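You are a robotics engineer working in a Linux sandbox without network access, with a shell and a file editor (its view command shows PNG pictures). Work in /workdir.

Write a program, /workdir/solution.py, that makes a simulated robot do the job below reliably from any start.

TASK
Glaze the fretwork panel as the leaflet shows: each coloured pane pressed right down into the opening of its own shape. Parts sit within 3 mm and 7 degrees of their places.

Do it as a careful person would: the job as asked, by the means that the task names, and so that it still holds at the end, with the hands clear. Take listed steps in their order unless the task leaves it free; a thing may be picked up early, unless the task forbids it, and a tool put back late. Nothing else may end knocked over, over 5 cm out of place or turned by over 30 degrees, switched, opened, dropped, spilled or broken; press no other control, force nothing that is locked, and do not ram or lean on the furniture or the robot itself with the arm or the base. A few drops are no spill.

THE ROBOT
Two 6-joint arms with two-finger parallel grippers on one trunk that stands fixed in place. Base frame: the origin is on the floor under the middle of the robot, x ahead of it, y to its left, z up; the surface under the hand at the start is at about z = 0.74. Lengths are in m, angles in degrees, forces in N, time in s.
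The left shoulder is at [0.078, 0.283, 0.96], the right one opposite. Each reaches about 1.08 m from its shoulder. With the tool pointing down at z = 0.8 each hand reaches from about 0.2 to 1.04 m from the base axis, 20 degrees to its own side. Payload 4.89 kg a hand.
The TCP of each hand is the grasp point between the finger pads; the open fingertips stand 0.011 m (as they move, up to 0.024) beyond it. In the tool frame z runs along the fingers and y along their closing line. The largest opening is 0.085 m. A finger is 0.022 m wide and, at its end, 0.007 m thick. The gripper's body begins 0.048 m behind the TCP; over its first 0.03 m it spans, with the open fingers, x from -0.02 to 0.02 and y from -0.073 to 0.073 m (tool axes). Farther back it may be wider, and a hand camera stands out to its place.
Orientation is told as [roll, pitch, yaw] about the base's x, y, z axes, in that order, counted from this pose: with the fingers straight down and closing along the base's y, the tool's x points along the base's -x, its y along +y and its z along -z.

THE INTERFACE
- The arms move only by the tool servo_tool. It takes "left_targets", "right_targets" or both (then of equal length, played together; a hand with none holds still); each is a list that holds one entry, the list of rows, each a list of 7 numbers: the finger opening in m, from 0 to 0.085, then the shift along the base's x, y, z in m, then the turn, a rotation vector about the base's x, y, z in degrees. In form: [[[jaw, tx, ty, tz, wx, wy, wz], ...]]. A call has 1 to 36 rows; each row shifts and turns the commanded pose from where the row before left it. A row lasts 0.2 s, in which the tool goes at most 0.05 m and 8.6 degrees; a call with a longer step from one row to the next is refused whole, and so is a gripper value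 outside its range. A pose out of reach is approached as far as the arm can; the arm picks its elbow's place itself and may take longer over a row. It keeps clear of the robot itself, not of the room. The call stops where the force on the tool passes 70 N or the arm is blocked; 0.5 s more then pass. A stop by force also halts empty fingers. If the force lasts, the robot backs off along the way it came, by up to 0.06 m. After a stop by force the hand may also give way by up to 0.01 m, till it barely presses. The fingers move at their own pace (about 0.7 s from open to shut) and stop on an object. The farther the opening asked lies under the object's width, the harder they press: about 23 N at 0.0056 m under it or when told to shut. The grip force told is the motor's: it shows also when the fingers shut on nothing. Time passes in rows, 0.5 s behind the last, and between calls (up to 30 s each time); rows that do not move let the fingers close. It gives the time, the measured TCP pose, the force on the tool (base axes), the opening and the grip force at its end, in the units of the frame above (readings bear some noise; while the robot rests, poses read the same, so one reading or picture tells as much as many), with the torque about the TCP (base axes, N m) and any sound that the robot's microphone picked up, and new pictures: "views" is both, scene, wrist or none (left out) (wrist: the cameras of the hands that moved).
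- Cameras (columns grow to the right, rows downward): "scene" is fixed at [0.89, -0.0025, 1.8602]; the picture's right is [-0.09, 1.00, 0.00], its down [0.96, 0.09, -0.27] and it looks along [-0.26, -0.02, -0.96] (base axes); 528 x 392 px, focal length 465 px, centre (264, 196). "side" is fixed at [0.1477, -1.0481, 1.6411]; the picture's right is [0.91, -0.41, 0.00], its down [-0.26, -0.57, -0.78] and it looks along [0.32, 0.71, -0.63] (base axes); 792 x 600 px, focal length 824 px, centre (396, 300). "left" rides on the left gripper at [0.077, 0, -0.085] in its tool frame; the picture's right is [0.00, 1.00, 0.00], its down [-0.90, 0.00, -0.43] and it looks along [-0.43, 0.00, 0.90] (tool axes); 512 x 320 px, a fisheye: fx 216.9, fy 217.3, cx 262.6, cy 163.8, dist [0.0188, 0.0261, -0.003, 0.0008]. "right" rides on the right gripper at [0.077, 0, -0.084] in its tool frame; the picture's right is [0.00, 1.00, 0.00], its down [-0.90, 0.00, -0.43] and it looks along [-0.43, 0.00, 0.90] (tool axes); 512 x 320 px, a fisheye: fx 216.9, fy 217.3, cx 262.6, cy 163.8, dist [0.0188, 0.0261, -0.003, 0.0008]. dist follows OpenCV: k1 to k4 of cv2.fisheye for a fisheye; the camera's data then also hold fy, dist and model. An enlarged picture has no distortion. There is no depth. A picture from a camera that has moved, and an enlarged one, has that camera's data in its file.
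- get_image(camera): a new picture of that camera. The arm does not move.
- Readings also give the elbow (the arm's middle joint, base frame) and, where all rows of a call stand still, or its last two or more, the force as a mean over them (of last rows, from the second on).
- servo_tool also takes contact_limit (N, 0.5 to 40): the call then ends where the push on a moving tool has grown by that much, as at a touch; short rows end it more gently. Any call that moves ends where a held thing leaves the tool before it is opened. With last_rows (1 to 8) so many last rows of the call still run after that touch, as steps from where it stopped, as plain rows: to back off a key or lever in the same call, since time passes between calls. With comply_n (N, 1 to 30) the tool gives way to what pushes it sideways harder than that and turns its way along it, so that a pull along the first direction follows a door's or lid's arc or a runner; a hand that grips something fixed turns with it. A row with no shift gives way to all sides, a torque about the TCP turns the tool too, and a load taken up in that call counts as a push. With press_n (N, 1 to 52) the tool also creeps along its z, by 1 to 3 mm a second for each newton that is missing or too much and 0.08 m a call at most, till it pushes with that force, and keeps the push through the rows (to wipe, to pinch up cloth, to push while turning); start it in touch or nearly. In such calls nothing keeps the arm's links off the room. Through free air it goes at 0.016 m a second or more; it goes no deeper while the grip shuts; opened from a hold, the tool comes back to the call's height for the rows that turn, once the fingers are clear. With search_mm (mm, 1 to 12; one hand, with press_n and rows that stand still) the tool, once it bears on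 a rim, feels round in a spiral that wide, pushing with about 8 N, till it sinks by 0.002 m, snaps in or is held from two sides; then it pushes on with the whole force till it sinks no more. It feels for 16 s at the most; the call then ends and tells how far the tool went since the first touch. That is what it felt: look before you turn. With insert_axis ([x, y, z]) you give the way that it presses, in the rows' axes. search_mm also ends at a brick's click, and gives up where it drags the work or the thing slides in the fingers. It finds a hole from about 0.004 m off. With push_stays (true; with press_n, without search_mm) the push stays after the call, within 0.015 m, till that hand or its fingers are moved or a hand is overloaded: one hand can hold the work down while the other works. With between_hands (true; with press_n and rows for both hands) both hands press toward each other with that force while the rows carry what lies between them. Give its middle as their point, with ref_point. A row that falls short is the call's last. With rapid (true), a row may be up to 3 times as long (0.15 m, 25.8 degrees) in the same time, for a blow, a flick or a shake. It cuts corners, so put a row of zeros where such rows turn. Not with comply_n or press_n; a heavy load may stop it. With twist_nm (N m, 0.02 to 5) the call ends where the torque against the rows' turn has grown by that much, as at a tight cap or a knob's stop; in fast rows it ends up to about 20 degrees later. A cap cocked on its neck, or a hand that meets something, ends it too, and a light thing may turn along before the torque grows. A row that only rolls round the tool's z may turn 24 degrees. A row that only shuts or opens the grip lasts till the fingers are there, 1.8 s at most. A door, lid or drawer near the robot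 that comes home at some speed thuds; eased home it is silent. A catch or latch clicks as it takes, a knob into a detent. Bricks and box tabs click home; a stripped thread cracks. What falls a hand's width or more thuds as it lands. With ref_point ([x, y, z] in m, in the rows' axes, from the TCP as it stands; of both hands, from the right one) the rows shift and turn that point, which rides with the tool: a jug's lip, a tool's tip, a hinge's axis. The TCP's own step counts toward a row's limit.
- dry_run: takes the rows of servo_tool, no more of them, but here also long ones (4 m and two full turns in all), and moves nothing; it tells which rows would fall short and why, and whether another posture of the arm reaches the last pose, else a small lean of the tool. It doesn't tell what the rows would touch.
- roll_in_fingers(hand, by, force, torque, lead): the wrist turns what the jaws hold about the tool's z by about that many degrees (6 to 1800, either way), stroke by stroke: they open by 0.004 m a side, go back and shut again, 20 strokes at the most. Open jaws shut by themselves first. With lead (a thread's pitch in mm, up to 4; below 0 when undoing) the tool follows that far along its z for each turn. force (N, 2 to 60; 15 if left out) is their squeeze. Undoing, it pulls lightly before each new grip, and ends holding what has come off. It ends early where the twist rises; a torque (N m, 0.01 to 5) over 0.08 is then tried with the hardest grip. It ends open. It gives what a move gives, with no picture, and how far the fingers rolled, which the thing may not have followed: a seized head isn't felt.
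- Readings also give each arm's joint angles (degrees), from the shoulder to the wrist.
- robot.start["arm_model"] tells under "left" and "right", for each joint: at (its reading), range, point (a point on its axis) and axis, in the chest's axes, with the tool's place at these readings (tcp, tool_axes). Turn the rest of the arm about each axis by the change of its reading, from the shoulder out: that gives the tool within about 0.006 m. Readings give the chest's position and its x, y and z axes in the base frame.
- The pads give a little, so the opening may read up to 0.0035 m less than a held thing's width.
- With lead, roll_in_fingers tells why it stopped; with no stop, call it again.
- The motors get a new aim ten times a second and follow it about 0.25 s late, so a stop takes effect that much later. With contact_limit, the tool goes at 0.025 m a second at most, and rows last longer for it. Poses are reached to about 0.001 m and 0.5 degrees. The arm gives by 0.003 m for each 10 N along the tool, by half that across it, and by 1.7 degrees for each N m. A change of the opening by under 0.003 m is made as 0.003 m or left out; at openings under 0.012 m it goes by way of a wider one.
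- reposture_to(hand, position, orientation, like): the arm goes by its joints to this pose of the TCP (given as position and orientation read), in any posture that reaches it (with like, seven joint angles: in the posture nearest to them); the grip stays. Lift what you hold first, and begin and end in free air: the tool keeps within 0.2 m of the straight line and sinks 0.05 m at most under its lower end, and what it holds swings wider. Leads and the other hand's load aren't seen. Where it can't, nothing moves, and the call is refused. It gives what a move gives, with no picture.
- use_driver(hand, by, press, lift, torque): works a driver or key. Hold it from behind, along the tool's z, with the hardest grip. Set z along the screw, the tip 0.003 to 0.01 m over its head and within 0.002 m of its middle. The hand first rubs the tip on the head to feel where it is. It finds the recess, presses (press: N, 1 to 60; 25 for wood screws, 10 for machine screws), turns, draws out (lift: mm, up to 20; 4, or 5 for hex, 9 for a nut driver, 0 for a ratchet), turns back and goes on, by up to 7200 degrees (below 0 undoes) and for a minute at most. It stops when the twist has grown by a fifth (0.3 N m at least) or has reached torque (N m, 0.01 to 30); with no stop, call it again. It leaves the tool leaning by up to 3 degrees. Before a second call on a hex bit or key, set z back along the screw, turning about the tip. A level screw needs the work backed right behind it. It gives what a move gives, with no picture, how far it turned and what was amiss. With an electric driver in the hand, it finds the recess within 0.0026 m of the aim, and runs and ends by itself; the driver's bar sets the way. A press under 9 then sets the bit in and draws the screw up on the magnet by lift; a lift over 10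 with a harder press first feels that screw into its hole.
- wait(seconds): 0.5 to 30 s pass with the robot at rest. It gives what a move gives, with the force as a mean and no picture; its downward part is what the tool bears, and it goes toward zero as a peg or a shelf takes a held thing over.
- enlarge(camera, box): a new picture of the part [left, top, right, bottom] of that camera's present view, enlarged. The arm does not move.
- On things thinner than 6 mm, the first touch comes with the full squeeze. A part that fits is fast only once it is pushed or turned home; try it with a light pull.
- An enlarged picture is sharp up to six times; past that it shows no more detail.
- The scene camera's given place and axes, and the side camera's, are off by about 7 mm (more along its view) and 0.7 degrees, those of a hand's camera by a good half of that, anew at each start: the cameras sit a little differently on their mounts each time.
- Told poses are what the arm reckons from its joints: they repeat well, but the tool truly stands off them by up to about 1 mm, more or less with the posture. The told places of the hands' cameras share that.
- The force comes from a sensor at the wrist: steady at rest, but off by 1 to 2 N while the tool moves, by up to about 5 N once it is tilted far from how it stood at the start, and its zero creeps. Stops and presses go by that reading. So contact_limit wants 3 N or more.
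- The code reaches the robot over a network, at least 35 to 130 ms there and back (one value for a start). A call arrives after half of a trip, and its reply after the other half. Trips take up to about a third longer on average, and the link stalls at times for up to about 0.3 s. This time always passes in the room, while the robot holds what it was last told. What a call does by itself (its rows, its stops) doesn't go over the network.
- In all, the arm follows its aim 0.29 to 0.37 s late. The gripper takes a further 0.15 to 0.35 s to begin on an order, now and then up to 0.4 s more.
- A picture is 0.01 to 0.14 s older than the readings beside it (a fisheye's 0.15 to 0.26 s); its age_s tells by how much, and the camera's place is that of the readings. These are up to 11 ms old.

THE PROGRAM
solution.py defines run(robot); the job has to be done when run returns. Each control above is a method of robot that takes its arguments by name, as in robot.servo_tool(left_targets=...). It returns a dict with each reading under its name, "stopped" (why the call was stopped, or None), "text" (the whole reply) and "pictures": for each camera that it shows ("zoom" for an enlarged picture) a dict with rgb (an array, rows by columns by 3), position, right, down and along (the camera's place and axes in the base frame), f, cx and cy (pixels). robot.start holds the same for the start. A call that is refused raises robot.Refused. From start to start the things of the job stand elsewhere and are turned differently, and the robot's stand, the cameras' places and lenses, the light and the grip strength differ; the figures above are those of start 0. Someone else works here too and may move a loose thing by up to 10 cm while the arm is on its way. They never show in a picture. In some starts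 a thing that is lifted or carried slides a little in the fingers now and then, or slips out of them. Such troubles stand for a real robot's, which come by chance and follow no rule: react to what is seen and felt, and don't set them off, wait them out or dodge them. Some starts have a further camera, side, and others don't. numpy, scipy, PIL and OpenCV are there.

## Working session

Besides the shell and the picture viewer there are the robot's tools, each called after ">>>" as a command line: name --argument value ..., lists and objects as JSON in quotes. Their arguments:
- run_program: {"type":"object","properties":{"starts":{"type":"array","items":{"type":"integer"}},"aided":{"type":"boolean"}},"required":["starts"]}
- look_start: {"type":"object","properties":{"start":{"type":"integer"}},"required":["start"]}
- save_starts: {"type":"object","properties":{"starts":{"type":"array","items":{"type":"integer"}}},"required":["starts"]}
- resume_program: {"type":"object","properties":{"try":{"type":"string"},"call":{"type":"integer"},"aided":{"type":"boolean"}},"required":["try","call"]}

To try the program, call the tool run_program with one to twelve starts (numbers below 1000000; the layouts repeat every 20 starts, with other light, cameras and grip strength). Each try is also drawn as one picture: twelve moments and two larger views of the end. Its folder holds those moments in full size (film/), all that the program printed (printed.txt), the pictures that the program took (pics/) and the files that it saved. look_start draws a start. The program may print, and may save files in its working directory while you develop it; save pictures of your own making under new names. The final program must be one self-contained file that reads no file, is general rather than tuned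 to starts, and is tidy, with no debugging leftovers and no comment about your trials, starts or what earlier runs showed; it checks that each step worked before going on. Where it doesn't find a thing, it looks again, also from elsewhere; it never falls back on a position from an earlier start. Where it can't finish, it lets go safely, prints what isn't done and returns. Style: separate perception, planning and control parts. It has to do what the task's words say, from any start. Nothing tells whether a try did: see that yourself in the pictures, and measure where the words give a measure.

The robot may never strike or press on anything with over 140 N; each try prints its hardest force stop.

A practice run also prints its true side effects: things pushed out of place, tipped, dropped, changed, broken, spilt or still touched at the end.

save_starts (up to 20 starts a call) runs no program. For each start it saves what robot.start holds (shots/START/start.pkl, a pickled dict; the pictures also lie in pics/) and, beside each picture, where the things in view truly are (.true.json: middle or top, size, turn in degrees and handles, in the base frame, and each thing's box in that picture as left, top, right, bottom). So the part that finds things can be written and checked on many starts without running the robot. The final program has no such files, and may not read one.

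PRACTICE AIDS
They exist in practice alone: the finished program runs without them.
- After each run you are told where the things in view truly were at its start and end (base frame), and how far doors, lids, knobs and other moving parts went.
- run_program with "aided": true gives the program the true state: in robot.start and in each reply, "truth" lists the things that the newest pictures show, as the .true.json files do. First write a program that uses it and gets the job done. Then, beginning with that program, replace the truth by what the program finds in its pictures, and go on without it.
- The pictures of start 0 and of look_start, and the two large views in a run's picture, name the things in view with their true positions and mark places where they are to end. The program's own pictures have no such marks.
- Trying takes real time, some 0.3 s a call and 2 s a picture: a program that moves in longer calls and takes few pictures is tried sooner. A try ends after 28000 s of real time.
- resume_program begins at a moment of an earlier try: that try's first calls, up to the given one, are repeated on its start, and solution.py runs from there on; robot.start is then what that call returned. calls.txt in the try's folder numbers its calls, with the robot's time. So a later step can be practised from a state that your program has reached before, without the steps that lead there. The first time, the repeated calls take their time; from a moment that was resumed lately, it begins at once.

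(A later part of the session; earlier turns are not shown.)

```bash
cd /workdir && cat src/40_control.py
```

```text
# ======================================================================================
# Control
# ======================================================================================

class Setback(Exception):
    """A step didn't work out."""


class Hand:
    """Moves one hand, and keeps its latest readings."""

    def __init__(self, robot, side):
        self.robot, self.side = robot, side
        self.arm = Arm(robot.start, side)
        self.mount = np.eye(4)
        self.jaw = WIDEST
        self.note(robot.start)
        self.lens = View(robot.start["pictures"][side])
        self.camera_in_hand = inverse(self.pose) @ self.lens.told

    def note(self, reply):
        self.pose = pose_of(reply[f"{self.side}_position"], *reply[f"{self.side}_orientation"])
        self.gap = reply[f"{self.side}_finger_gap"]

    def call(self, control, **arguments):
        try:
            return control(**arguments)
        except self.robot.Refused as refusal:
            raise Setback(f"the robot refused a call ({refusal})") from None

    @property
    def holding(self):
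        return self.jaw == 0.0 and self.gap > 8 * MM

    def follow(self, poses, rest=1, **options):
        """Go through poses, one in each row, and rest for some rows; returns why it stopped early."""
        stages = [self.pose, *poses]
        stages += stages[-1:] * rest
        rows = []
        for before, after in zip(stages, stages[1:]):
            turn = Rotation.from_matrix(after[:3, :3] @ before[:3, :3].T).as_rotvec(degrees=True)
            rows.append([float(value) for value in (self.jaw, *(after - before)[:3, 3], *turn)])
        for first in range(0, len(rows), 36):
            targets = {f"{self.side}_targets": [rows[first:first + 36]]}
            reply = self.call(self.robot.servo_tool, **targets, **options)
            self.note(reply)
            if reply["stopped"]:
                return reply["stopped"]
        return None

    def travel(self, poses, rest=2):
        stopped = self.follow(poses, rest)
        if stopped:
            raise Setback(stopped)
        if not is_near(self.pose, poses[-1], 8 * MM, 4):
            raise Setback(f"the {self.side} hand didn't get where it was sent")

    def move(self, pose, rest=1):
        self.travel(self.arm.line(self.pose, pose, 0.015), rest)

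    def rise(self, by, rest=1):
        self.move(raised(self.pose, by), rest)

    def settle_at(self, pose):
        """Go a short way, and take out what is left of the error."""
        self.move(pose, rest=2)
        for _ in range(3):
            if np.abs(pose - self.pose)[:2, 3].max() < 0.7 * MM and difference(self.pose, pose)[1] < 0.7:
                break
            self.move(pose)

    def feel_to(self, pose, force, step=2 * MM):
        """Go straight to a pose, unless something pushes back; returns whether it did."""
        return self.follow(self.arm.line(self.pose, pose, step), contact_limit=force) is not None

    def set_jaw(self, opening):
        self.jaw = min(WIDEST, opening)
        self.follow([], rest=5)

    def touch(self, place, force):
        """Push down on a place with the shut fingers; returns how far over it they were stopped."""
        self.set_jaw(0.0)
        tips = at_level(rectangle(PAD_WIDTH / 2 - 2 * MM, PAD_THICKNESS), -tip_length(0.0))
        tips = apply(self.pose, tips)
        lowest = tips[tips[:, 2] < tips[:, 2].min() + 1.5 * MM].mean(0)
        touching = shifted(self.pose, place - lowest)
        self.move(raised(touching, 10 * MM))
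        if not self.feel_to(raised(touching, -32 * MM), force):
            raise Setback("the fingers met nothing firm to push on")
        return self.pose[2, 3] - touching[2, 3]

    def wipe(self, shift):
        """From a touch, go sideways while bearing down lightly."""
        bearing = raised(self.pose, -4 * MM)
        path = self.arm.line(bearing, shifted(bearing, shift), 5 * MM)
        stopped = self.follow([bearing, *path, shifted(self.pose, shift)])
        if stopped:
            raise Setback(stopped)

    def lift_off(self):
        self.rise(20 * MM, rest=0)
        self.jaw = WIDEST
        self.rise(25 * MM, rest=4)

    def glance(self):
        """The camera's whole picture."""
        reply = self.call(self.robot.get_image, camera=self.side)
        return View(reply["pictures"][self.side], self.mount)

    def look_at(self, points):
        """An enlarged picture that takes in the points."""
        pixels = self.lens.project(points, self.pose @ self.camera_in_hand)
        size = np.array(self.lens.rgb.shape[1::-1])
        first, last = np.maximum(self.lens.centre - 175, 0), np.minimum(self.lens.centre + 175, size)
        low = np.clip(pixels.min(0), first, last - 40)
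        high = np.clip(pixels.max(0), low + 40, last)
        box = [int(value) for value in (*low, *high)]
        reply = self.call(self.robot.enlarge, camera=self.side, box=box)
        return View(reply["pictures"]["zoom"], self.mount)


@dataclass
class Load:
    """A pane between the fingers."""
    hand: Hand
    pane: Pane
    held: np.ndarray        # its pose in the hand's frame
    origin: np.ndarray      # where it lay

    @property
    def pose(self):
        return self.hand.pose @ self.held

    def hand_pose(self, pose):
        """The hand's pose with which the pane has this one."""
        return pose @ inverse(self.held)


class Crew:
    """Both hands: it moves them about the scene, one at a time."""

    def __init__(self, robot, scene):
        self.hands = {side: Hand(robot, side) for side in ("right", "left")}
        self.arms = [hand.arm for hand in self.hands.values()]
        self.scene = scene

    def nearest(self, place):
        return self.hands["left" if place[1] > 0 else "right"]

    def go(self, hand, pose, rest=2):
        route = hand.arm.route(self.scene, hand.pose, pose, hand.gap if hand.holding else hand.jaw)
        if route is None:
            raise Setback(f"there is no clear way for the {hand.side} hand")
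        for other in self.hands.values():
            if other is not hand:
                self.park(other)
        hand.travel(route, rest)

    def park(self, hand):
        if difference(hand.pose, hand.arm.rest)[0] > 0.02:
            route = hand.arm.route(self.scene, hand.pose, hand.arm.rest, hand.jaw)
            hand.travel(route or hand.arm.line(hand.pose, hand.arm.rest), rest=0)

    def hover(self, pane):
        """Bring a hand over a pane's opening, so that its fingers can go down on it; returns the hand."""
        options = seating_holds(self.scene, self.arms, pane)
        if not options:
            raise Setback("neither hand can reach the opening")
        arm, grip = min(options, key=options.get)
        self.go(self.hands[arm.side], raised(self.scene.seat(pane) @ grip.hand, LOOK_HEIGHT))
        return self.hands[arm.side]

    def turn_to(self, hand, target, distance, turn=0.0, more_lean=0.0):
        """Bring an empty hand's camera to bear on a place; returns whether it could."""
        pose = hand.arm.viewpoint(self.scene, target, distance, turn, more_lean)
        if pose is None or hand.arm.route(self.scene, hand.pose, pose, WIDEST) is None:
            return False
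        hand.jaw = WIDEST
        self.go(hand, pose, rest=3)
        return True
```

```bash
cd /workdir && cat src/50_job.py; cat dev/trace.py; cat dev/story.py
```

```text
# ======================================================================================
# The job: keeping track of things
# ======================================================================================

def around(pose, half_x, half_y=None):
    return apply(pose, at_level(rectangle(half_x, half_y or half_x)))


class Surveyor:
    """Looks about with the hands' cameras, and keeps the scene up to date."""

    def __init__(self, crew):
        self.crew, self.scene = crew, crew.scene

    def get_bearings(self):
        self.spot_panel()
        self.spot_leaflet()
        for hand in self.crew.hands.values():
            self.calibrate(hand)
        self.spot_leaflet()
        self.feel_panel_height()
        for _ in self.survey(self.scene.panel[:3, 3] + (0.07, 0.36, 0.0)):
            if len(self.scene.loose) == len(PANES):
                break
        return True

    def spot_panel(self):
        scene = self.scene
        for place in [scene.panel[:2, 3], *product((0.55, 0.8), (0.0, -0.3, 0.3))]:
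            hand = self.crew.nearest(place)
            if self.crew.turn_to(hand, np.array([*place, scene.table]), 0.45):
                score, panel = find_panel(hand.glance(), scene.panel[2, 3])
                if score > 0.45:
                    scene.panel = panel
                    return
        raise Setback("the panel is nowhere to be seen")

    def spot_leaflet(self):
        scene, best = self.scene, 0.7
        for offset in ((0.12, 0.0), (0.2, 0.1), (0.2, -0.1), (0.3, 0.0)):
            target = np.array([*scene.panel[:2, 3] + offset, scene.table])
            hand = self.crew.nearest(target)
            if best < 0.85 and self.crew.turn_to(hand, target, 0.45):
                score, leaflet = find_leaflet(hand.glance(), scene.panel)
                if score > best:
                    best, scene.leaflet = score, leaflet
        if scene.leaflet is None:
            raise Setback("the leaflet is nowhere to be seen")

    def calibrate(self, hand):
        """See the panel from several sides, which tells how the camera sits on its mount."""
        scene = self.scene
        for distance in (0.27, 0.31, 0.35):
            sightings, hand.mount = [], np.eye(4)
            for turn, more_lean in ((-80, 6), (0, 0), (0, 20), (80, 6)):
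                if self.crew.turn_to(hand, scene.panel[:3, 3], distance, turn, more_lean):
                    view = hand.look_at(around(scene.panel, 0.13, 0.11))
                    guess = find_panel(view, scene.panel[2, 3])[1]
                    fit = fit_panel(view, guess, [], spread_of(0.01, 0.01, 2, 3), 6 * MM)
                    if fit.share > 0.6:
                        sightings.append((view, fit))
            if len(sightings) >= 3:
                mount, panel, error = calibrate(sightings)
                if error < 0.6:
                    hand.mount, scene.panel = mount, pose_of(panel[:3, 3], yaw=yaw_of(panel))
                    return
            self.spot_panel()
        raise Setback(f"the {hand.side} camera gives no steady measure of the panel")

    def feel_panel_height(self):
        """A light touch on the floor of a wide opening tells the height better than the cameras."""
        scene, pane = self.scene, PANES[-1]
        hand = self.crew.hover(pane)
        error = hand.touch(raised(scene.seat(pane), -PANE_HEIGHT)[:3, 3], force=12)
        hand.lift_off()
        if abs(error) > 4 * MM:
            raise Setback("the panel doesn't lie as high as it looks")
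        scene.panel = raised(scene.panel, error)

    def refit_panel(self, view, limit=FINGERS_BEGIN):
        """Measure the panel anew in a picture; returns whether it is still about where it was."""
        scene = self.scene
        spread = spread_of(4 * MM, 0.5 * MM, 0.05, 1)
        fit = fit_panel(view, scene.panel, scene.seated, spread, 6 * MM, limit)
        if fit.share > 0.55:
            scene.panel = pose_of((*fit.pose[:2, 3], scene.panel[2, 3]), yaw=yaw_of(fit.pose))
        return fit.share > 0.55

    def view_panel(self, turn=0.0, more_lean=0.0):
        """A picture of the whole panel, which is measured anew in it."""
        scene = self.scene
        for distance in (0.27, 0.3, 0.33):
            hand = self.crew.nearest(scene.panel[:3, 3])
            if self.crew.turn_to(hand, scene.panel[:3, 3], distance, turn, more_lean):
                view = hand.look_at(around(scene.panel, 0.15, 0.12))
                if self.refit_panel(view):
                    return view
            self.spot_panel()
        raise Setback("the panel can't be made out")

    def check_panel(self, load):
        """Measure the panel anew from close by, past the pane that the hand holds."""
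        scene, hand, pane = self.scene, load.hand, load.pane
        over = load.hand_pose(scene.aloft(pane, scene.seat(pane)))
        self.crew.go(hand, plan_panel_view(scene, hand.arm, pane, over, hand.gap), rest=3)
        ahead = apply(hand.pose, CAMERA + 0.15 * line_of_sight(5.0))
        view = hand.look_at(around(pose_of(ahead, yaw=yaw_of(hand.pose)), 0.05, 0.075))
        hidden = view.downward(pane.body(load.pose, 2 * MM)).min()
        if not self.refit_panel(view, min(FINGERS_BEGIN, hidden)):
            raise Setback("the panel isn't where it was")

    def check_load(self, load):
        """Measure how the pane sits between the fingers."""
        hand = load.hand
        view = hand.look_at(load.pane.body(load.pose, 12 * MM))
        fit = fit_held_pane(view, load.pane, load.pose, hand.pose, tip_length(hand.gap))
        if fit.share < 0.55:
            raise Setback("it can't be made out between the fingers")
        load.held = inverse(hand.pose) @ fit.pose

    def survey(self, near, first=()):
        """Look over the table, then again from another side, noting the panes; yields each picture."""
        for turn, more_lean in ((0, 0), (50, 18)):
            for spot in [*first, *survey_spots(self.scene, near)]:
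                hand = self.crew.nearest(spot)
                if self.crew.turn_to(hand, spot, 0.42, turn, more_lean):
                    view = hand.look_at(around(pose_of(spot, yaw=yaw_of(hand.pose)), 0.17, 0.26))
                    self.note_panes(view, spot)
                    yield view

    def note_panes(self, view, spot):
        scene = self.scene
        for blob in find_panes(view, spot, 0.33, scene.lying_top, 1 * MM):
            place = blob.pose[:3, 3]
            elsewhere = difference(blob.pose, scene.loose.get(blob.pane, blob.pose))[0] > 0.01
            if (blob.whole and blob.misfit < (0.8 if elsewhere else 1.1) * MM
                    and blob.pane not in scene.seated and scene.from_panel(place) > 10 * MM
                    and scene.in_sight(place, view.place)):
                scene.loose[blob.pane] = blob.pose
                scene.on_table.append(place[:2])

    def examine(self, pane, place):
        """See a pane near a place from all round: its pose, or None if it isn't there."""
        scene, hand = self.scene, self.crew.nearest(place)
        target = np.array([*place[:2], scene.table + 0.03])
        views = [hand.look_at(around(pose_of(target), 0.08))
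                 for turn, more_lean in ((0, 0), (-80, 24), (0, 30), (80, 24))
                 if self.crew.turn_to(hand, target, 0.26, turn, more_lean)]
        fit = fit_stray(views, pane, target, scene.known, scene.table)
        if fit.share < 0.5:
            return None
        return scene.flat(fit.pose) if scene.lies_flat(fit.pose) else fit.pose

    def locate(self, pane, near, may_have_fallen):
        """Seek a pane that isn't where it was: its pose, or None."""
        scene = self.scene
        if is_seated(self.view_panel(), pane, scene.seat(pane)):
            return scene.seat(pane)
        first = [np.array([*place[:2], scene.lying_top]) for place in (near, scene.panel[:3, 3])]
        for view in self.survey(near, first):
            flat = scene.loose.pop(pane, None)
            if flat is not None:
                pose = self.examine(pane, flat[:3, 3]) if may_have_fallen else None
                return flat if pose is None else pose
            places = stray_places(view, pane.colour, scene.known, scene.table + 0.03)
            for place in [place for place in places if scene.in_sight(place, view.place)][:3]:
                pose = self.examine(pane, place)
                if pose is not None:
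                    return pose
        return None

    def inspect(self):
        """See which panes lie in their openings; any in doubt are seen from other sides too."""
        scene, doubtful = self.scene, list(self.scene.seated)
        for turn, more_lean in ((0, 0), (70, 10), (-70, 10)):
            if doubtful:
                view = self.view_panel(turn, more_lean)
                doubtful = [pane for pane in doubtful if not is_seated(view, pane, scene.seat(pane))]
        scene.seated = [pane for pane in scene.seated if pane not in doubtful]
        return True


# ======================================================================================
# The job: glazing
# ======================================================================================

class Glazier:
    def __init__(self, robot):
        finds = [find_panel(View(picture), TABLE_HEIGHT + PANEL_HEIGHT)
                 for picture in robot.start["pictures"].values()]
        self.scene = Scene(max(finds, key=lambda find: find[0])[1])
        self.crew = Crew(robot, self.scene)
        self.surveyor = Surveyor(self.crew)
        self.load = None
        self.upset = False          # a setback has left the hands where they shouldn't stay
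        self.lifted = set()         # panes that have been off the table
        self.pressed_again = set()
        self.failed_grips = []

    # ---- Handling a pane -------------------------------------------------------------

    def pick(self, transfer):
        """Take a pane up; returns False if it lay otherwise than the plan had it."""
        scene, pane, grip = self.scene, transfer.pane, transfer.grip
        hand, expected = self.crew.hands[transfer.arm.side], scene.loose[pane]
        hand.jaw = WIDEST
        self.crew.go(hand, backed(expected @ grip.hand, LOOK_HEIGHT), rest=3)
        flat = scene.lies_flat(expected)
        fit = fit_lying_pane(hand.look_at(pane.body(expected, 15 * MM)), pane, expected, flat)
        if fit.share > 0.6 and not is_near(fit.pose, expected, 4 * MM, 5):
            scene.loose[pane] = fit.pose
            return False
        scene.lose(pane, expected)
        if fit.share <= 0.6 and flat:
            raise Setback("it isn't where it was")
        pose = fit.pose if fit.share > 0.6 else expected
        hand.jaw = transfer.jaw
        hand.move(backed(pose @ grip.hand, 0.03), rest=2)
        if hand.feel_to(pose @ grip.hand, force=5, step=4 * MM):
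            raise Setback("the fingers met something on their way")
        hand.set_jaw(0.0)
        if abs(hand.gap - grip.width) > 4 * MM:
            raise Setback("the fingers didn't shut on it")
        self.load = Load(hand, pane, inverse(hand.pose) @ pose, pose)
        self.lifted.add(pane)
        self.lift()
        return True

    def lift(self):
        load = self.load
        load.hand.move(load.hand_pose(self.scene.aloft(load.pane, load.pose)))

    def let_go(self, opening):
        """Open the fingers; till it has been seen or felt, the pane counts as lost."""
        load, self.load = self.load, None
        self.scene.lose(load.pane, load.pose)
        load.hand.set_jaw(load.hand.gap + 2 * opening)

    def lay_down(self, goal):
        scene, load, hand = self.scene, self.load, self.load.hand
        self.crew.go(hand, load.hand_pose(scene.aloft(load.pane, goal)))
        hand.feel_to(raised(load.hand_pose(goal), -25 * MM), force=5, step=3 * MM)
        pose = load.pose
        self.let_go(5 * MM)
        hand.move(backed(hand.pose, LOOK_HEIGHT))
        if scene.lies_flat(load.origin) and scene.lies_flat(pose):
            scene.find(load.pane, scene.flat(pose))

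    def insert(self):
        """Lower the held pane into its opening and let go of it."""
        scene, load, hand, pane = self.scene, self.load, self.load.hand, self.load.pane
        for nudge in ((0, 0), (0, 0), (2, 0), (-2, 0), (0, 2), (0, -2)):
            self.surveyor.check_panel(load)
            seat = shifted(scene.seat(pane), (*np.array(nudge) * MM, 0))
            self.crew.go(hand, load.hand_pose(scene.aloft(pane, seat)), rest=3)
            self.surveyor.check_load(load)
            if not can_seat(scene, hand.arm, pane, Grip(inverse(load.held), hand.gap, 0.0)):
                raise Setback("it has slid too far in the fingers")
            goal = load.hand_pose(seat)
            hand.settle_at(raised(goal, SEATED_TOP + 12 * MM))
            hand.feel_to(raised(goal, -14 * MM), force=10)
            if not hand.holding:
                raise Setback("it left the fingers over its opening")
            if hand.pose[2, 3] - goal[2, 3] < 2.5 * MM:
                self.let_go(RELEASE)
                hand.rise(LOOK_HEIGHT - 10 * MM)
                return
            self.lift()
        raise Setback("it won't go into its opening")

    def press(self, hand, pane):
        """Press a pane home with the shut fingers, and feel that it is right down."""
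        proud = hand.touch(self.scene.seat(pane)[:3, 3], force=32)
        hand.lift_off()
        if abs(proud) > 2.5 * MM:
            raise Setback(f"the fingers found its top {proud / MM:.0f} mm over its place")

    def slide(self, drag):
        """Slide a pane over the table under the shut fingers."""
        scene, hand = self.scene, self.crew.hands[drag.arm.side]
        pose = scene.loose[drag.pane]
        hand.jaw = 0.0
        self.crew.go(hand, raised(drag.hand, LOOK_HEIGHT))
        scene.lose(drag.pane, shifted(pose, drag.shift))
        if abs(hand.touch(pose[:3, 3], force=5)) > 5 * MM:
            raise Setback("the fingers didn't come down on its top")
        hand.wipe(drag.shift)
        hand.rise(LOOK_HEIGHT)

    def recover(self):
        """After a setback: put back what is held, and bring the hands up clear."""
        scene = self.scene
        for hand in self.crew.hands.values():
            load = self.load
            if load and load.hand is hand:
                hand.follow([], rest=4)
                if hand.holding:
                    self.lift()
                    self.lay_down(load.origin)
                    scene.lose(load.pane, load.origin)
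                else:
                    self.let_go(0.0)
            if hand.holding:
                hand.set_jaw(hand.gap + 2 * RELEASE)
            if hand.pose[2, 3] < scene.table + 0.06:
                hand.move(backed(hand.pose, 0.03))
            if hand.pose[2, 3] < scene.table + 0.14:
                hand.move(at_height(hand.pose, scene.table + 0.15))
        self.upset = False

    # ---- The order of work -----------------------------------------------------------

    def persist(self, subject, step, goes):
        """Take a step till it says that it is done; after a setback, recover first."""
        for _ in range(goes):
            try:
                if self.upset:
                    self.recover()
                if step():
                    return True
            except Setback as setback:
                print(f"{subject}: {setback}.")
                self.upset = True
        return False

    def advance(self, pane):
        """Bring a pane nearer to its place; returns whether there is no more to be done for it."""
        scene = self.scene
        if pane not in scene.loose:
            scene.lost.setdefault(pane, scene.panel[:3, 3])
        for lost, near in list(scene.lost.items()):
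            scene.find(lost, self.surveyor.locate(lost, near, lost in self.lifted))
        if pane not in scene.loose:
            print(f"The {pane.name} is nowhere to be seen.")
            return True
        if is_near(scene.loose[pane], scene.seat(pane), 4 * MM, 8) and pane not in self.pressed_again:
            self.pressed_again.add(pane)
            scene.lose(pane, scene.seat(pane))
            self.press(self.crew.hover(pane), pane)
            scene.set_in(pane)
            return True
        plan = plan_next_move(scene, self.crew.arms, pane, self.failed_grips)
        if plan is None:
            print(f"There is no way to take the {pane.name}.")
            return True
        if isinstance(plan, Drag):
            self.slide(plan)
            return False
        try:
            self.carry_out(plan)
        except Setback:
            self.failed_grips.append(plan.grip)
            raise
        return pane in scene.seated

    def carry_out(self, transfer):
        scene, pane, hand = self.scene, transfer.pane, self.crew.hands[transfer.arm.side]
        if not self.pick(transfer):
            return
        if transfer.stopover is not None:
            self.lay_down(transfer.stopover)
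            return
        self.insert()
        self.pressed_again.discard(pane)
        self.press(hand, pane)
        if not is_seated(hand.look_at(pane.body(scene.seat(pane), 15 * MM)), pane, scene.seat(pane)):
            raise Setback("it doesn't seem to lie in its opening")
        scene.set_in(pane)

    def glaze(self):
        if not self.persist("Getting my bearings", self.surveyor.get_bearings, 3):
            return
        for _ in range(3):
            for pane in PANES:
                if pane not in self.scene.seated:
                    self.persist(f"The {pane.name}", partial(self.advance, pane), 14)
            self.persist("Inspecting the panel", self.surveyor.inspect, 3)
            if len(self.scene.seated) == len(PANES):
                return

    def withdraw(self):
        for hand in self.crew.hands.values():
            self.crew.park(hand)
        return True


def run(robot):
    glazier = Glazier(robot)
    try:
        glazier.glaze()
    finally:
        glazier.upset = glazier.upset or glazier.load is not None
        glazier.persist("Withdrawing", glazier.withdraw, 3)
    missing = [pane.name for pane in PANES if pane not in glazier.scene.seated]
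    print("Not done: " + ", ".join(missing) if missing else "All panes are pressed into their openings.")


# ---- dev tracing ----
_log = open("trace.txt", "w")
_count = [0]
def _say(*a):
    print(*a, file=_log, flush=True)
def _p(T):
    return "(%.4f %.4f %.4f y%.1f t%.1f)" % (*T[:3, 3], yaw_of(T), tilt_of(T))
def _wrap_fit(name):
    inner = globals()[name]
    def outer(view, *a, **k):
        r = inner(view, *a, **k)
        guess = [x for x in a if isinstance(x, np.ndarray) and x.shape == (4, 4)][0]
        d = inverse(guess) @ r.pose
        _say("   ", name, "share %.2f n %d" % (r.share, len(r.points)), _p(r.pose), "moved", np.round(d[:3, 3] * 1000, 1), "%.1f %.1f" % (yaw_of(d), tilt_of(d)))
        return r
    globals()[name] = outer
for _n in ("fit_face", "fit_panel", "fit_held_pane", "fit_lying_pane"):
    _wrap_fit(_n)
def _wrap_plain(name, show):
    inner = globals()[name]
    def outer(*a, **k):
        r = inner(*a, **k)
        _say("   ", name, show(r))
        return r
    globals()[name] = outer
_wrap_plain("find_panel", lambda r: "%.2f %s" % (r[0], _p(r[1])))
_wrap_plain("find_leaflet", lambda r: "%.2f %s" % (r[0], _p(r[1])))
_wrap_plain("calibrate", lambda r: "%s %s %.2f" % (np.round(r[0][:3, 3] * 1000, 1), _p(r[1]), r[2]))
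_wrap_plain("find_panes", lambda r: [(PANES.index(b.pane), round(float(b.misfit) * 1000, 2), *np.round(b.pose[:2, 3], 3).tolist()) + (() if b.whole else ("cut",)) for b in r])
_wrap_plain("plan_transfer", lambda r: r and (r.arm.side, "w %.4f jaw %.4f cost %.1f" % (r.grip.width, r.jaw, r.grip.cost), _p(r.grip.hand), r.stopover is not None and _p(r.stopover)))
def _wrap_method(cls, name):
    inner = getattr(cls, name)
    def outer(self, *a, **k):
        _say(" ", name, *[x.name + " #%d" % PANES.index(x) for x in a if isinstance(x, Pane)])
        try:
            return inner(self, *a, **k)
        except Setback as e:
            _say("  SETBACK in", name, e)
            raise
    setattr(cls, name, outer)
for _n in ("advance", "pick", "insert", "press", "recover", "lay_down", "slide"):
    _wrap_method(Glazier, _n)
for _n in ("calibrate", "locate", "examine", "inspect", "view_panel", "feel_panel_height"):
    _wrap_method(Surveyor, _n)
_wrap_plain("plan_drag", lambda r: r and (r.arm.side, _p(r.hand), np.round(r.shift, 3).tolist()))
_wrap_plain("fit_stray", lambda r: "%.2f %s" % (r.share, _p(r.pose)))
_wrap_plain("stray_places", lambda r: np.round(r, 3).tolist())
_is_seated = is_seated
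def is_seated(view, pane, seat):
    r = _is_seated(view, pane, seat)
    _say("    is_seated #%d" % PANES.index(pane), r, "colour %.2f" % face_hues(view, pane, seat)[1].mean())
    return r
_touch = Hand.touch
def _t(self, *a, **k):
    r = _touch(self, *a, **k)
    _say("    touch", self.side, "%.1f" % (r * 1000))
    return r
Hand.touch = _t
class _Robot:
    def __init__(self, robot):
        self.robot, self.start = robot, robot.start
    def __getattr__(self, name):
        f = getattr(self.robot, name)
        if name == "Refused":
            return f
        def call(**k):
            r = f(**k)
            _count[0] += 1
            if r.get("truth"):
                odd = [(t["name"], t["centre"], t["yaw"], t.get("tilt")) for t in r["truth"] if t["name"].endswith(" pane") and (t.get("tilt") or 0) > 3]
                if odd:
                    _say("      truth odd", odd)
            if name == "servo_tool":
                s = "left" if "left_targets" in k else "right"
                extra = [l[:110] for l in r["text"].split("\n") if not l.startswith(("left_", "right_", "chest", "time")) and "joints allow" not in l and not l.startswith("right joints")]
                _say("      call", _count[0], s[0], "rows", len(k[s + "_targets"][0]), "cl", k.get("contact_limit"), "t", r["time"], r[s + "_position"], r[s + "_orientation"], "F", r[s + "_wrist_force"], "gap", r[s + "_finger_gap"], *extra)
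            else:
                _say("      call", _count[0], name, k)
            return r
        return call
_run = run
def run(robot):
    _run(_Robot(robot))
import sys,re
for run in sys.argv[1:]:
    print('==',run); line=''
    for l in open(run+'/trace.txt'):
        w=l.split()
        if not w: continue
        if w[0]=='advance':
            if w[-1]!=line.split(' ')[0]:
                if 'SET' in line or 'ex' in line: print(line)
                line=w[-1]+' '
        elif w[0]=='INJECT': line+='INJ '
        elif w[0]=='SETBACK' and w[2]=='advance' and 'injected' not in l: line+='SET(%s) '%' '.join(w[3:])[:60]
        elif w[0]=='slide': line+='DRAG '
        elif w[0]=='find_panel' and line: line+='panel%s '%w[1]
        elif w[0]=='find_panes': line+='s '
        elif w[0]=='fit_stray': line+='ex%s/z%.0f/%s '%(w[1],float(w[4])*1000-740,w[6][:-1].split('.')[0])
        elif w[0]=='plan_transfer': line+=('P(None) ' if w[1]=='None' else 'P(%s%s) '%(w[1][2],'' if w[-1].startswith('False') else '>'+w[-1].split('.')[0]))
        elif w[0]=='fit_lying_pane' and float(w[2])<0.9: line+='ly%s '%w[2]
        elif w[0]=='fit_held_pane' and float(w[2])<0.75: line+='held%s '%w[2]
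        elif w[0]=='touch' and abs(float(w[2]))>1.2: line+='touch%s '%w[2]
        elif w[0]=='inspect': line+='inspect '
        elif w[0]=='is_seated' and w[2]=='False' and 'inspect' in line: line+='SET-doubt%s '%w[1]
    if 'SET' in line or 'ex' in line: print(line)
```

```bash
cd /workdir && for f in src/*.py; do awk -v f=$f 'length>100{print f":"NR": "length}' $f; done | wc -l; for f in src/*.py; do awk -v f=$f 'length>100{print f":"NR": "$0}' $f; done; python -m pyflakes --version; python -m black --version; ls runs; cp -r src src_backup_1
```

```text
49
src/20_perception.py:94:     """The turned fret as a picture on the search grid: over zero on its bars, under zero off them."""
src/20_perception.py:324:         return at_level(pane.outline, np.where(whole & side_seen, far, near))[wanted], at_level(pane.normals)[wanted]
src/20_perception.py:351:         return fit_pane(view, pane, guess, spread_of(4 * MM, 0.3 * MM, 0.1, 4), 6 * MM, on_table=True)
src/20_perception.py:366:     has_slid = abs(change[2, 3]) > 2.5 * MM or tilt_of(change) > 4 or slid.share > steady.share + 0.15
src/20_perception.py:381:     marks = [fit.points[np.linspace(0, len(fit.points) - 1, 24).astype(int)] for _, fit in sightings]
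src/20_perception.py:441:             count, labels, stats, _ = cv2.connectedComponentsWithStats(np.uint8(mask), connectivity=4)
src/20_perception.py:454:                 blobs.append(Blob(pane, pose_of((*place, top), yaw=yaw), misfit, not rim[patch].any()))
src/20_perception.py:470:     """Patches of a colour that the `known` panes don't account for: (those pixels, all of the patch)."""
src/20_perception.py:489:     return [place for area, place in sorted(finds, key=lambda find: -find[0]) if area > 60 * MM ** 2]
src/20_perception.py:516:         return cost(self.outside[rows, columns]) + cost(bare) + np.minimum(cost(top), cost(foot)) / 2
src/20_perception.py:521:     return np.linalg.lstsq(sum(across), sum(a @ start for a, (start, _) in zip(across, rays)), rcond=None)[0]
src/20_perception.py:563:             patch = max(patches, key=lambda patch: np.exp(-np.linalg.norm(patch[0] - middle, axis=1) / 60).sum())
src/20_perception.py:572:         shares = [fit_outline(pair, fit.pose, spread_of(MM, MM, 0.2, 0.2), 1.9 * MM).share for pair in pairs]
src/30_planning.py:62:         return replace(self, loose={other: pose for other, pose in self.loose.items() if other is not pane})
src/30_planning.py:85:         outside = np.stack([z * np.cos(slope) - x * np.sin(slope), np.abs(y) - LEAFLET_WIDTH / 2, z - height])
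src/30_planning.py:108:         room = np.minimum(points[..., 2] - self.table, from_block(self.from_panel(points), self.seated_top))
src/30_planning.py:110:             aside = np.hypot(points[..., 0] - pose[0, 3], points[..., 1] - pose[1, 3]) - pane.extent.max()
src/30_planning.py:155:         twist = np.arctan2((poses[..., :3, 1] * outward).sum(-1), (poses[..., :3, 0] * outward).sum(-1))
src/30_planning.py:163:         headroom = (scene.headroom(centres[..., FINGER_SPHERES:, :]) - radii[FINGER_SPHERES:]).min(-1)
src/30_planning.py:168:                     & (headroom > 6 * MM) & (forearm[..., 2] > scene.table + 0.13) & (crossing < 0.3)
src/30_planning.py:191:         return [pose_of(stage[:3], yaw=stage[3]) @ small_motion((0, 0, 0, *stage[4:])) for stage in stages]
src/30_planning.py:235:                                              (FINGER_WIDTH / 2, FINGER_THICKNESS, (6 * MM, 16 * MM, 28 * MM)))
src/30_planning.py:249:             yield normal, np.clip(0, corner - 4 * MM, corner + 4 * MM), max(0, 1 - margin / (6 * MM))
src/30_planning.py:268:         for flip, lean in product((0, 180), (0, 12, 22, 32, 45, 60, 75, 90, -12, -22, -32, -45, -60, -75)):
src/30_planning.py:270:             depths = {max(SHALLOW_DEPTH, GRIP_DEPTH - 0.35 * PAD_WIDTH * abs(slant)): abs(lean) > 32}
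src/30_planning.py:273:                 hand = (pose_of((*middle, -depth), yaw=np.degrees(np.arctan2(along[1], along[0])) + flip)
src/30_planning.py:274:                         @ pose_of((-8 * MM * slant, 0, 0), pitch=lean) @ pose_of((0, 0, tip_length(width))))
src/30_planning.py:275:                 yield Grip(hand, width, cost + abs(place) / 0.015 + max(lean / 20, -lean / 10) * (not makeshift)
src/30_planning.py:293:     below = [Grip(mirror @ grip.hand @ np.diag([1.0, -1.0, 1.0, 1.0]), grip.width, grip.cost + MAKESHIFT)
src/30_planning.py:299:     """For a pane's poses and each grip, the arm's strain there, a little back and a little higher."""
src/30_planning.py:331:     return bool(holds(scene, [arm], [grip], raised(scene.seat(pane), 2.5 * MM), RELEASE, -4 * MM, 0.0))
src/30_planning.py:356:                 pose = pose_of(pitch=tilt) @ pose_of(yaw=-np.degrees(np.arctan2(normal[1], normal[0])))
src/30_planning.py:369:         columns.append(holding_strain(scene, arm, grips, poses) + [costs[arm, grip] for grip in grips])
src/30_planning.py:403:                 options += [(costs[k].min() + difference(pose, goal)[1] / 180, keys[costs[k].argmin()], goal)
src/30_planning.py:416:     direct = sorted(taking.keys() & seating.keys(), key=lambda key: taking[key] + seating[key] - key[1].cost)
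src/30_planning.py:420:         if arm.route(others, *(others.aloft(pane, end) @ grip.hand for end in (pose, goal)), grip.width):
src/30_planning.py:428:     distances = {other: difference(pose, scene.loose[pane])[0] for other, pose in scene.without(pane).loose.items()}
src/30_planning.py:463:         costs = np.array([arm.strain(others, stages, 0.0).max(0) - 5 * hands[:, 2, 2] for arm in arms])
src/30_planning.py:476:     """A pose like `over` in which the camera shows, past the held pane, its opening or one near it."""
src/30_planning.py:496:              *ring([*product((-0.22, 0.07), (-0.62, 0.62)), *product((-0.45, 0.25), (-0.36, 0.36))])]
src/40_control.py:36:         """Go through poses, one in each row, and rest for some rows; returns why it stopped early."""
src/40_control.py:68:             if np.abs(pose - self.pose)[:2, 3].max() < 0.7 * MM and difference(self.pose, pose)[1] < 0.7:
src/40_control.py:114:         first, last = np.maximum(self.lens.centre - 175, 0), np.minimum(self.lens.centre + 175, size)
src/40_control.py:165:         """Bring a hand over a pane's opening, so that its fingers can go down on it; returns the hand."""
src/50_job.py:122:         """Look over the table, then again from another side, noting the panes; yields each picture."""
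src/50_job.py:178:                 doubtful = [pane for pane in doubtful if not is_seated(view, pane, scene.seat(pane))]
src/50_job.py:336:         if is_near(scene.loose[pane], scene.seat(pane), 4 * MM, 8) and pane not in self.pressed_again:
src/50_job.py:366:         if not is_seated(hand.look_at(pane.body(scene.seat(pane), 15 * MM)), pane, scene.seat(pane)):
src/50_job.py:395:     print("Not done: " + ", ".join(missing) if missing else "All panes are pressed into their openings.")
002_start0
003_start8
004_start8
005_start8
006_start8
007_start8
008_start0
009_start0
009_start6
010_start101
010_start102
010_start103
011_start104
011_start105
012_start107
012_start109
013_start106
013_start107
013_start119
014_start110
014_start112
python3.13: No module named pyflakes
python3.13: No module named black
```

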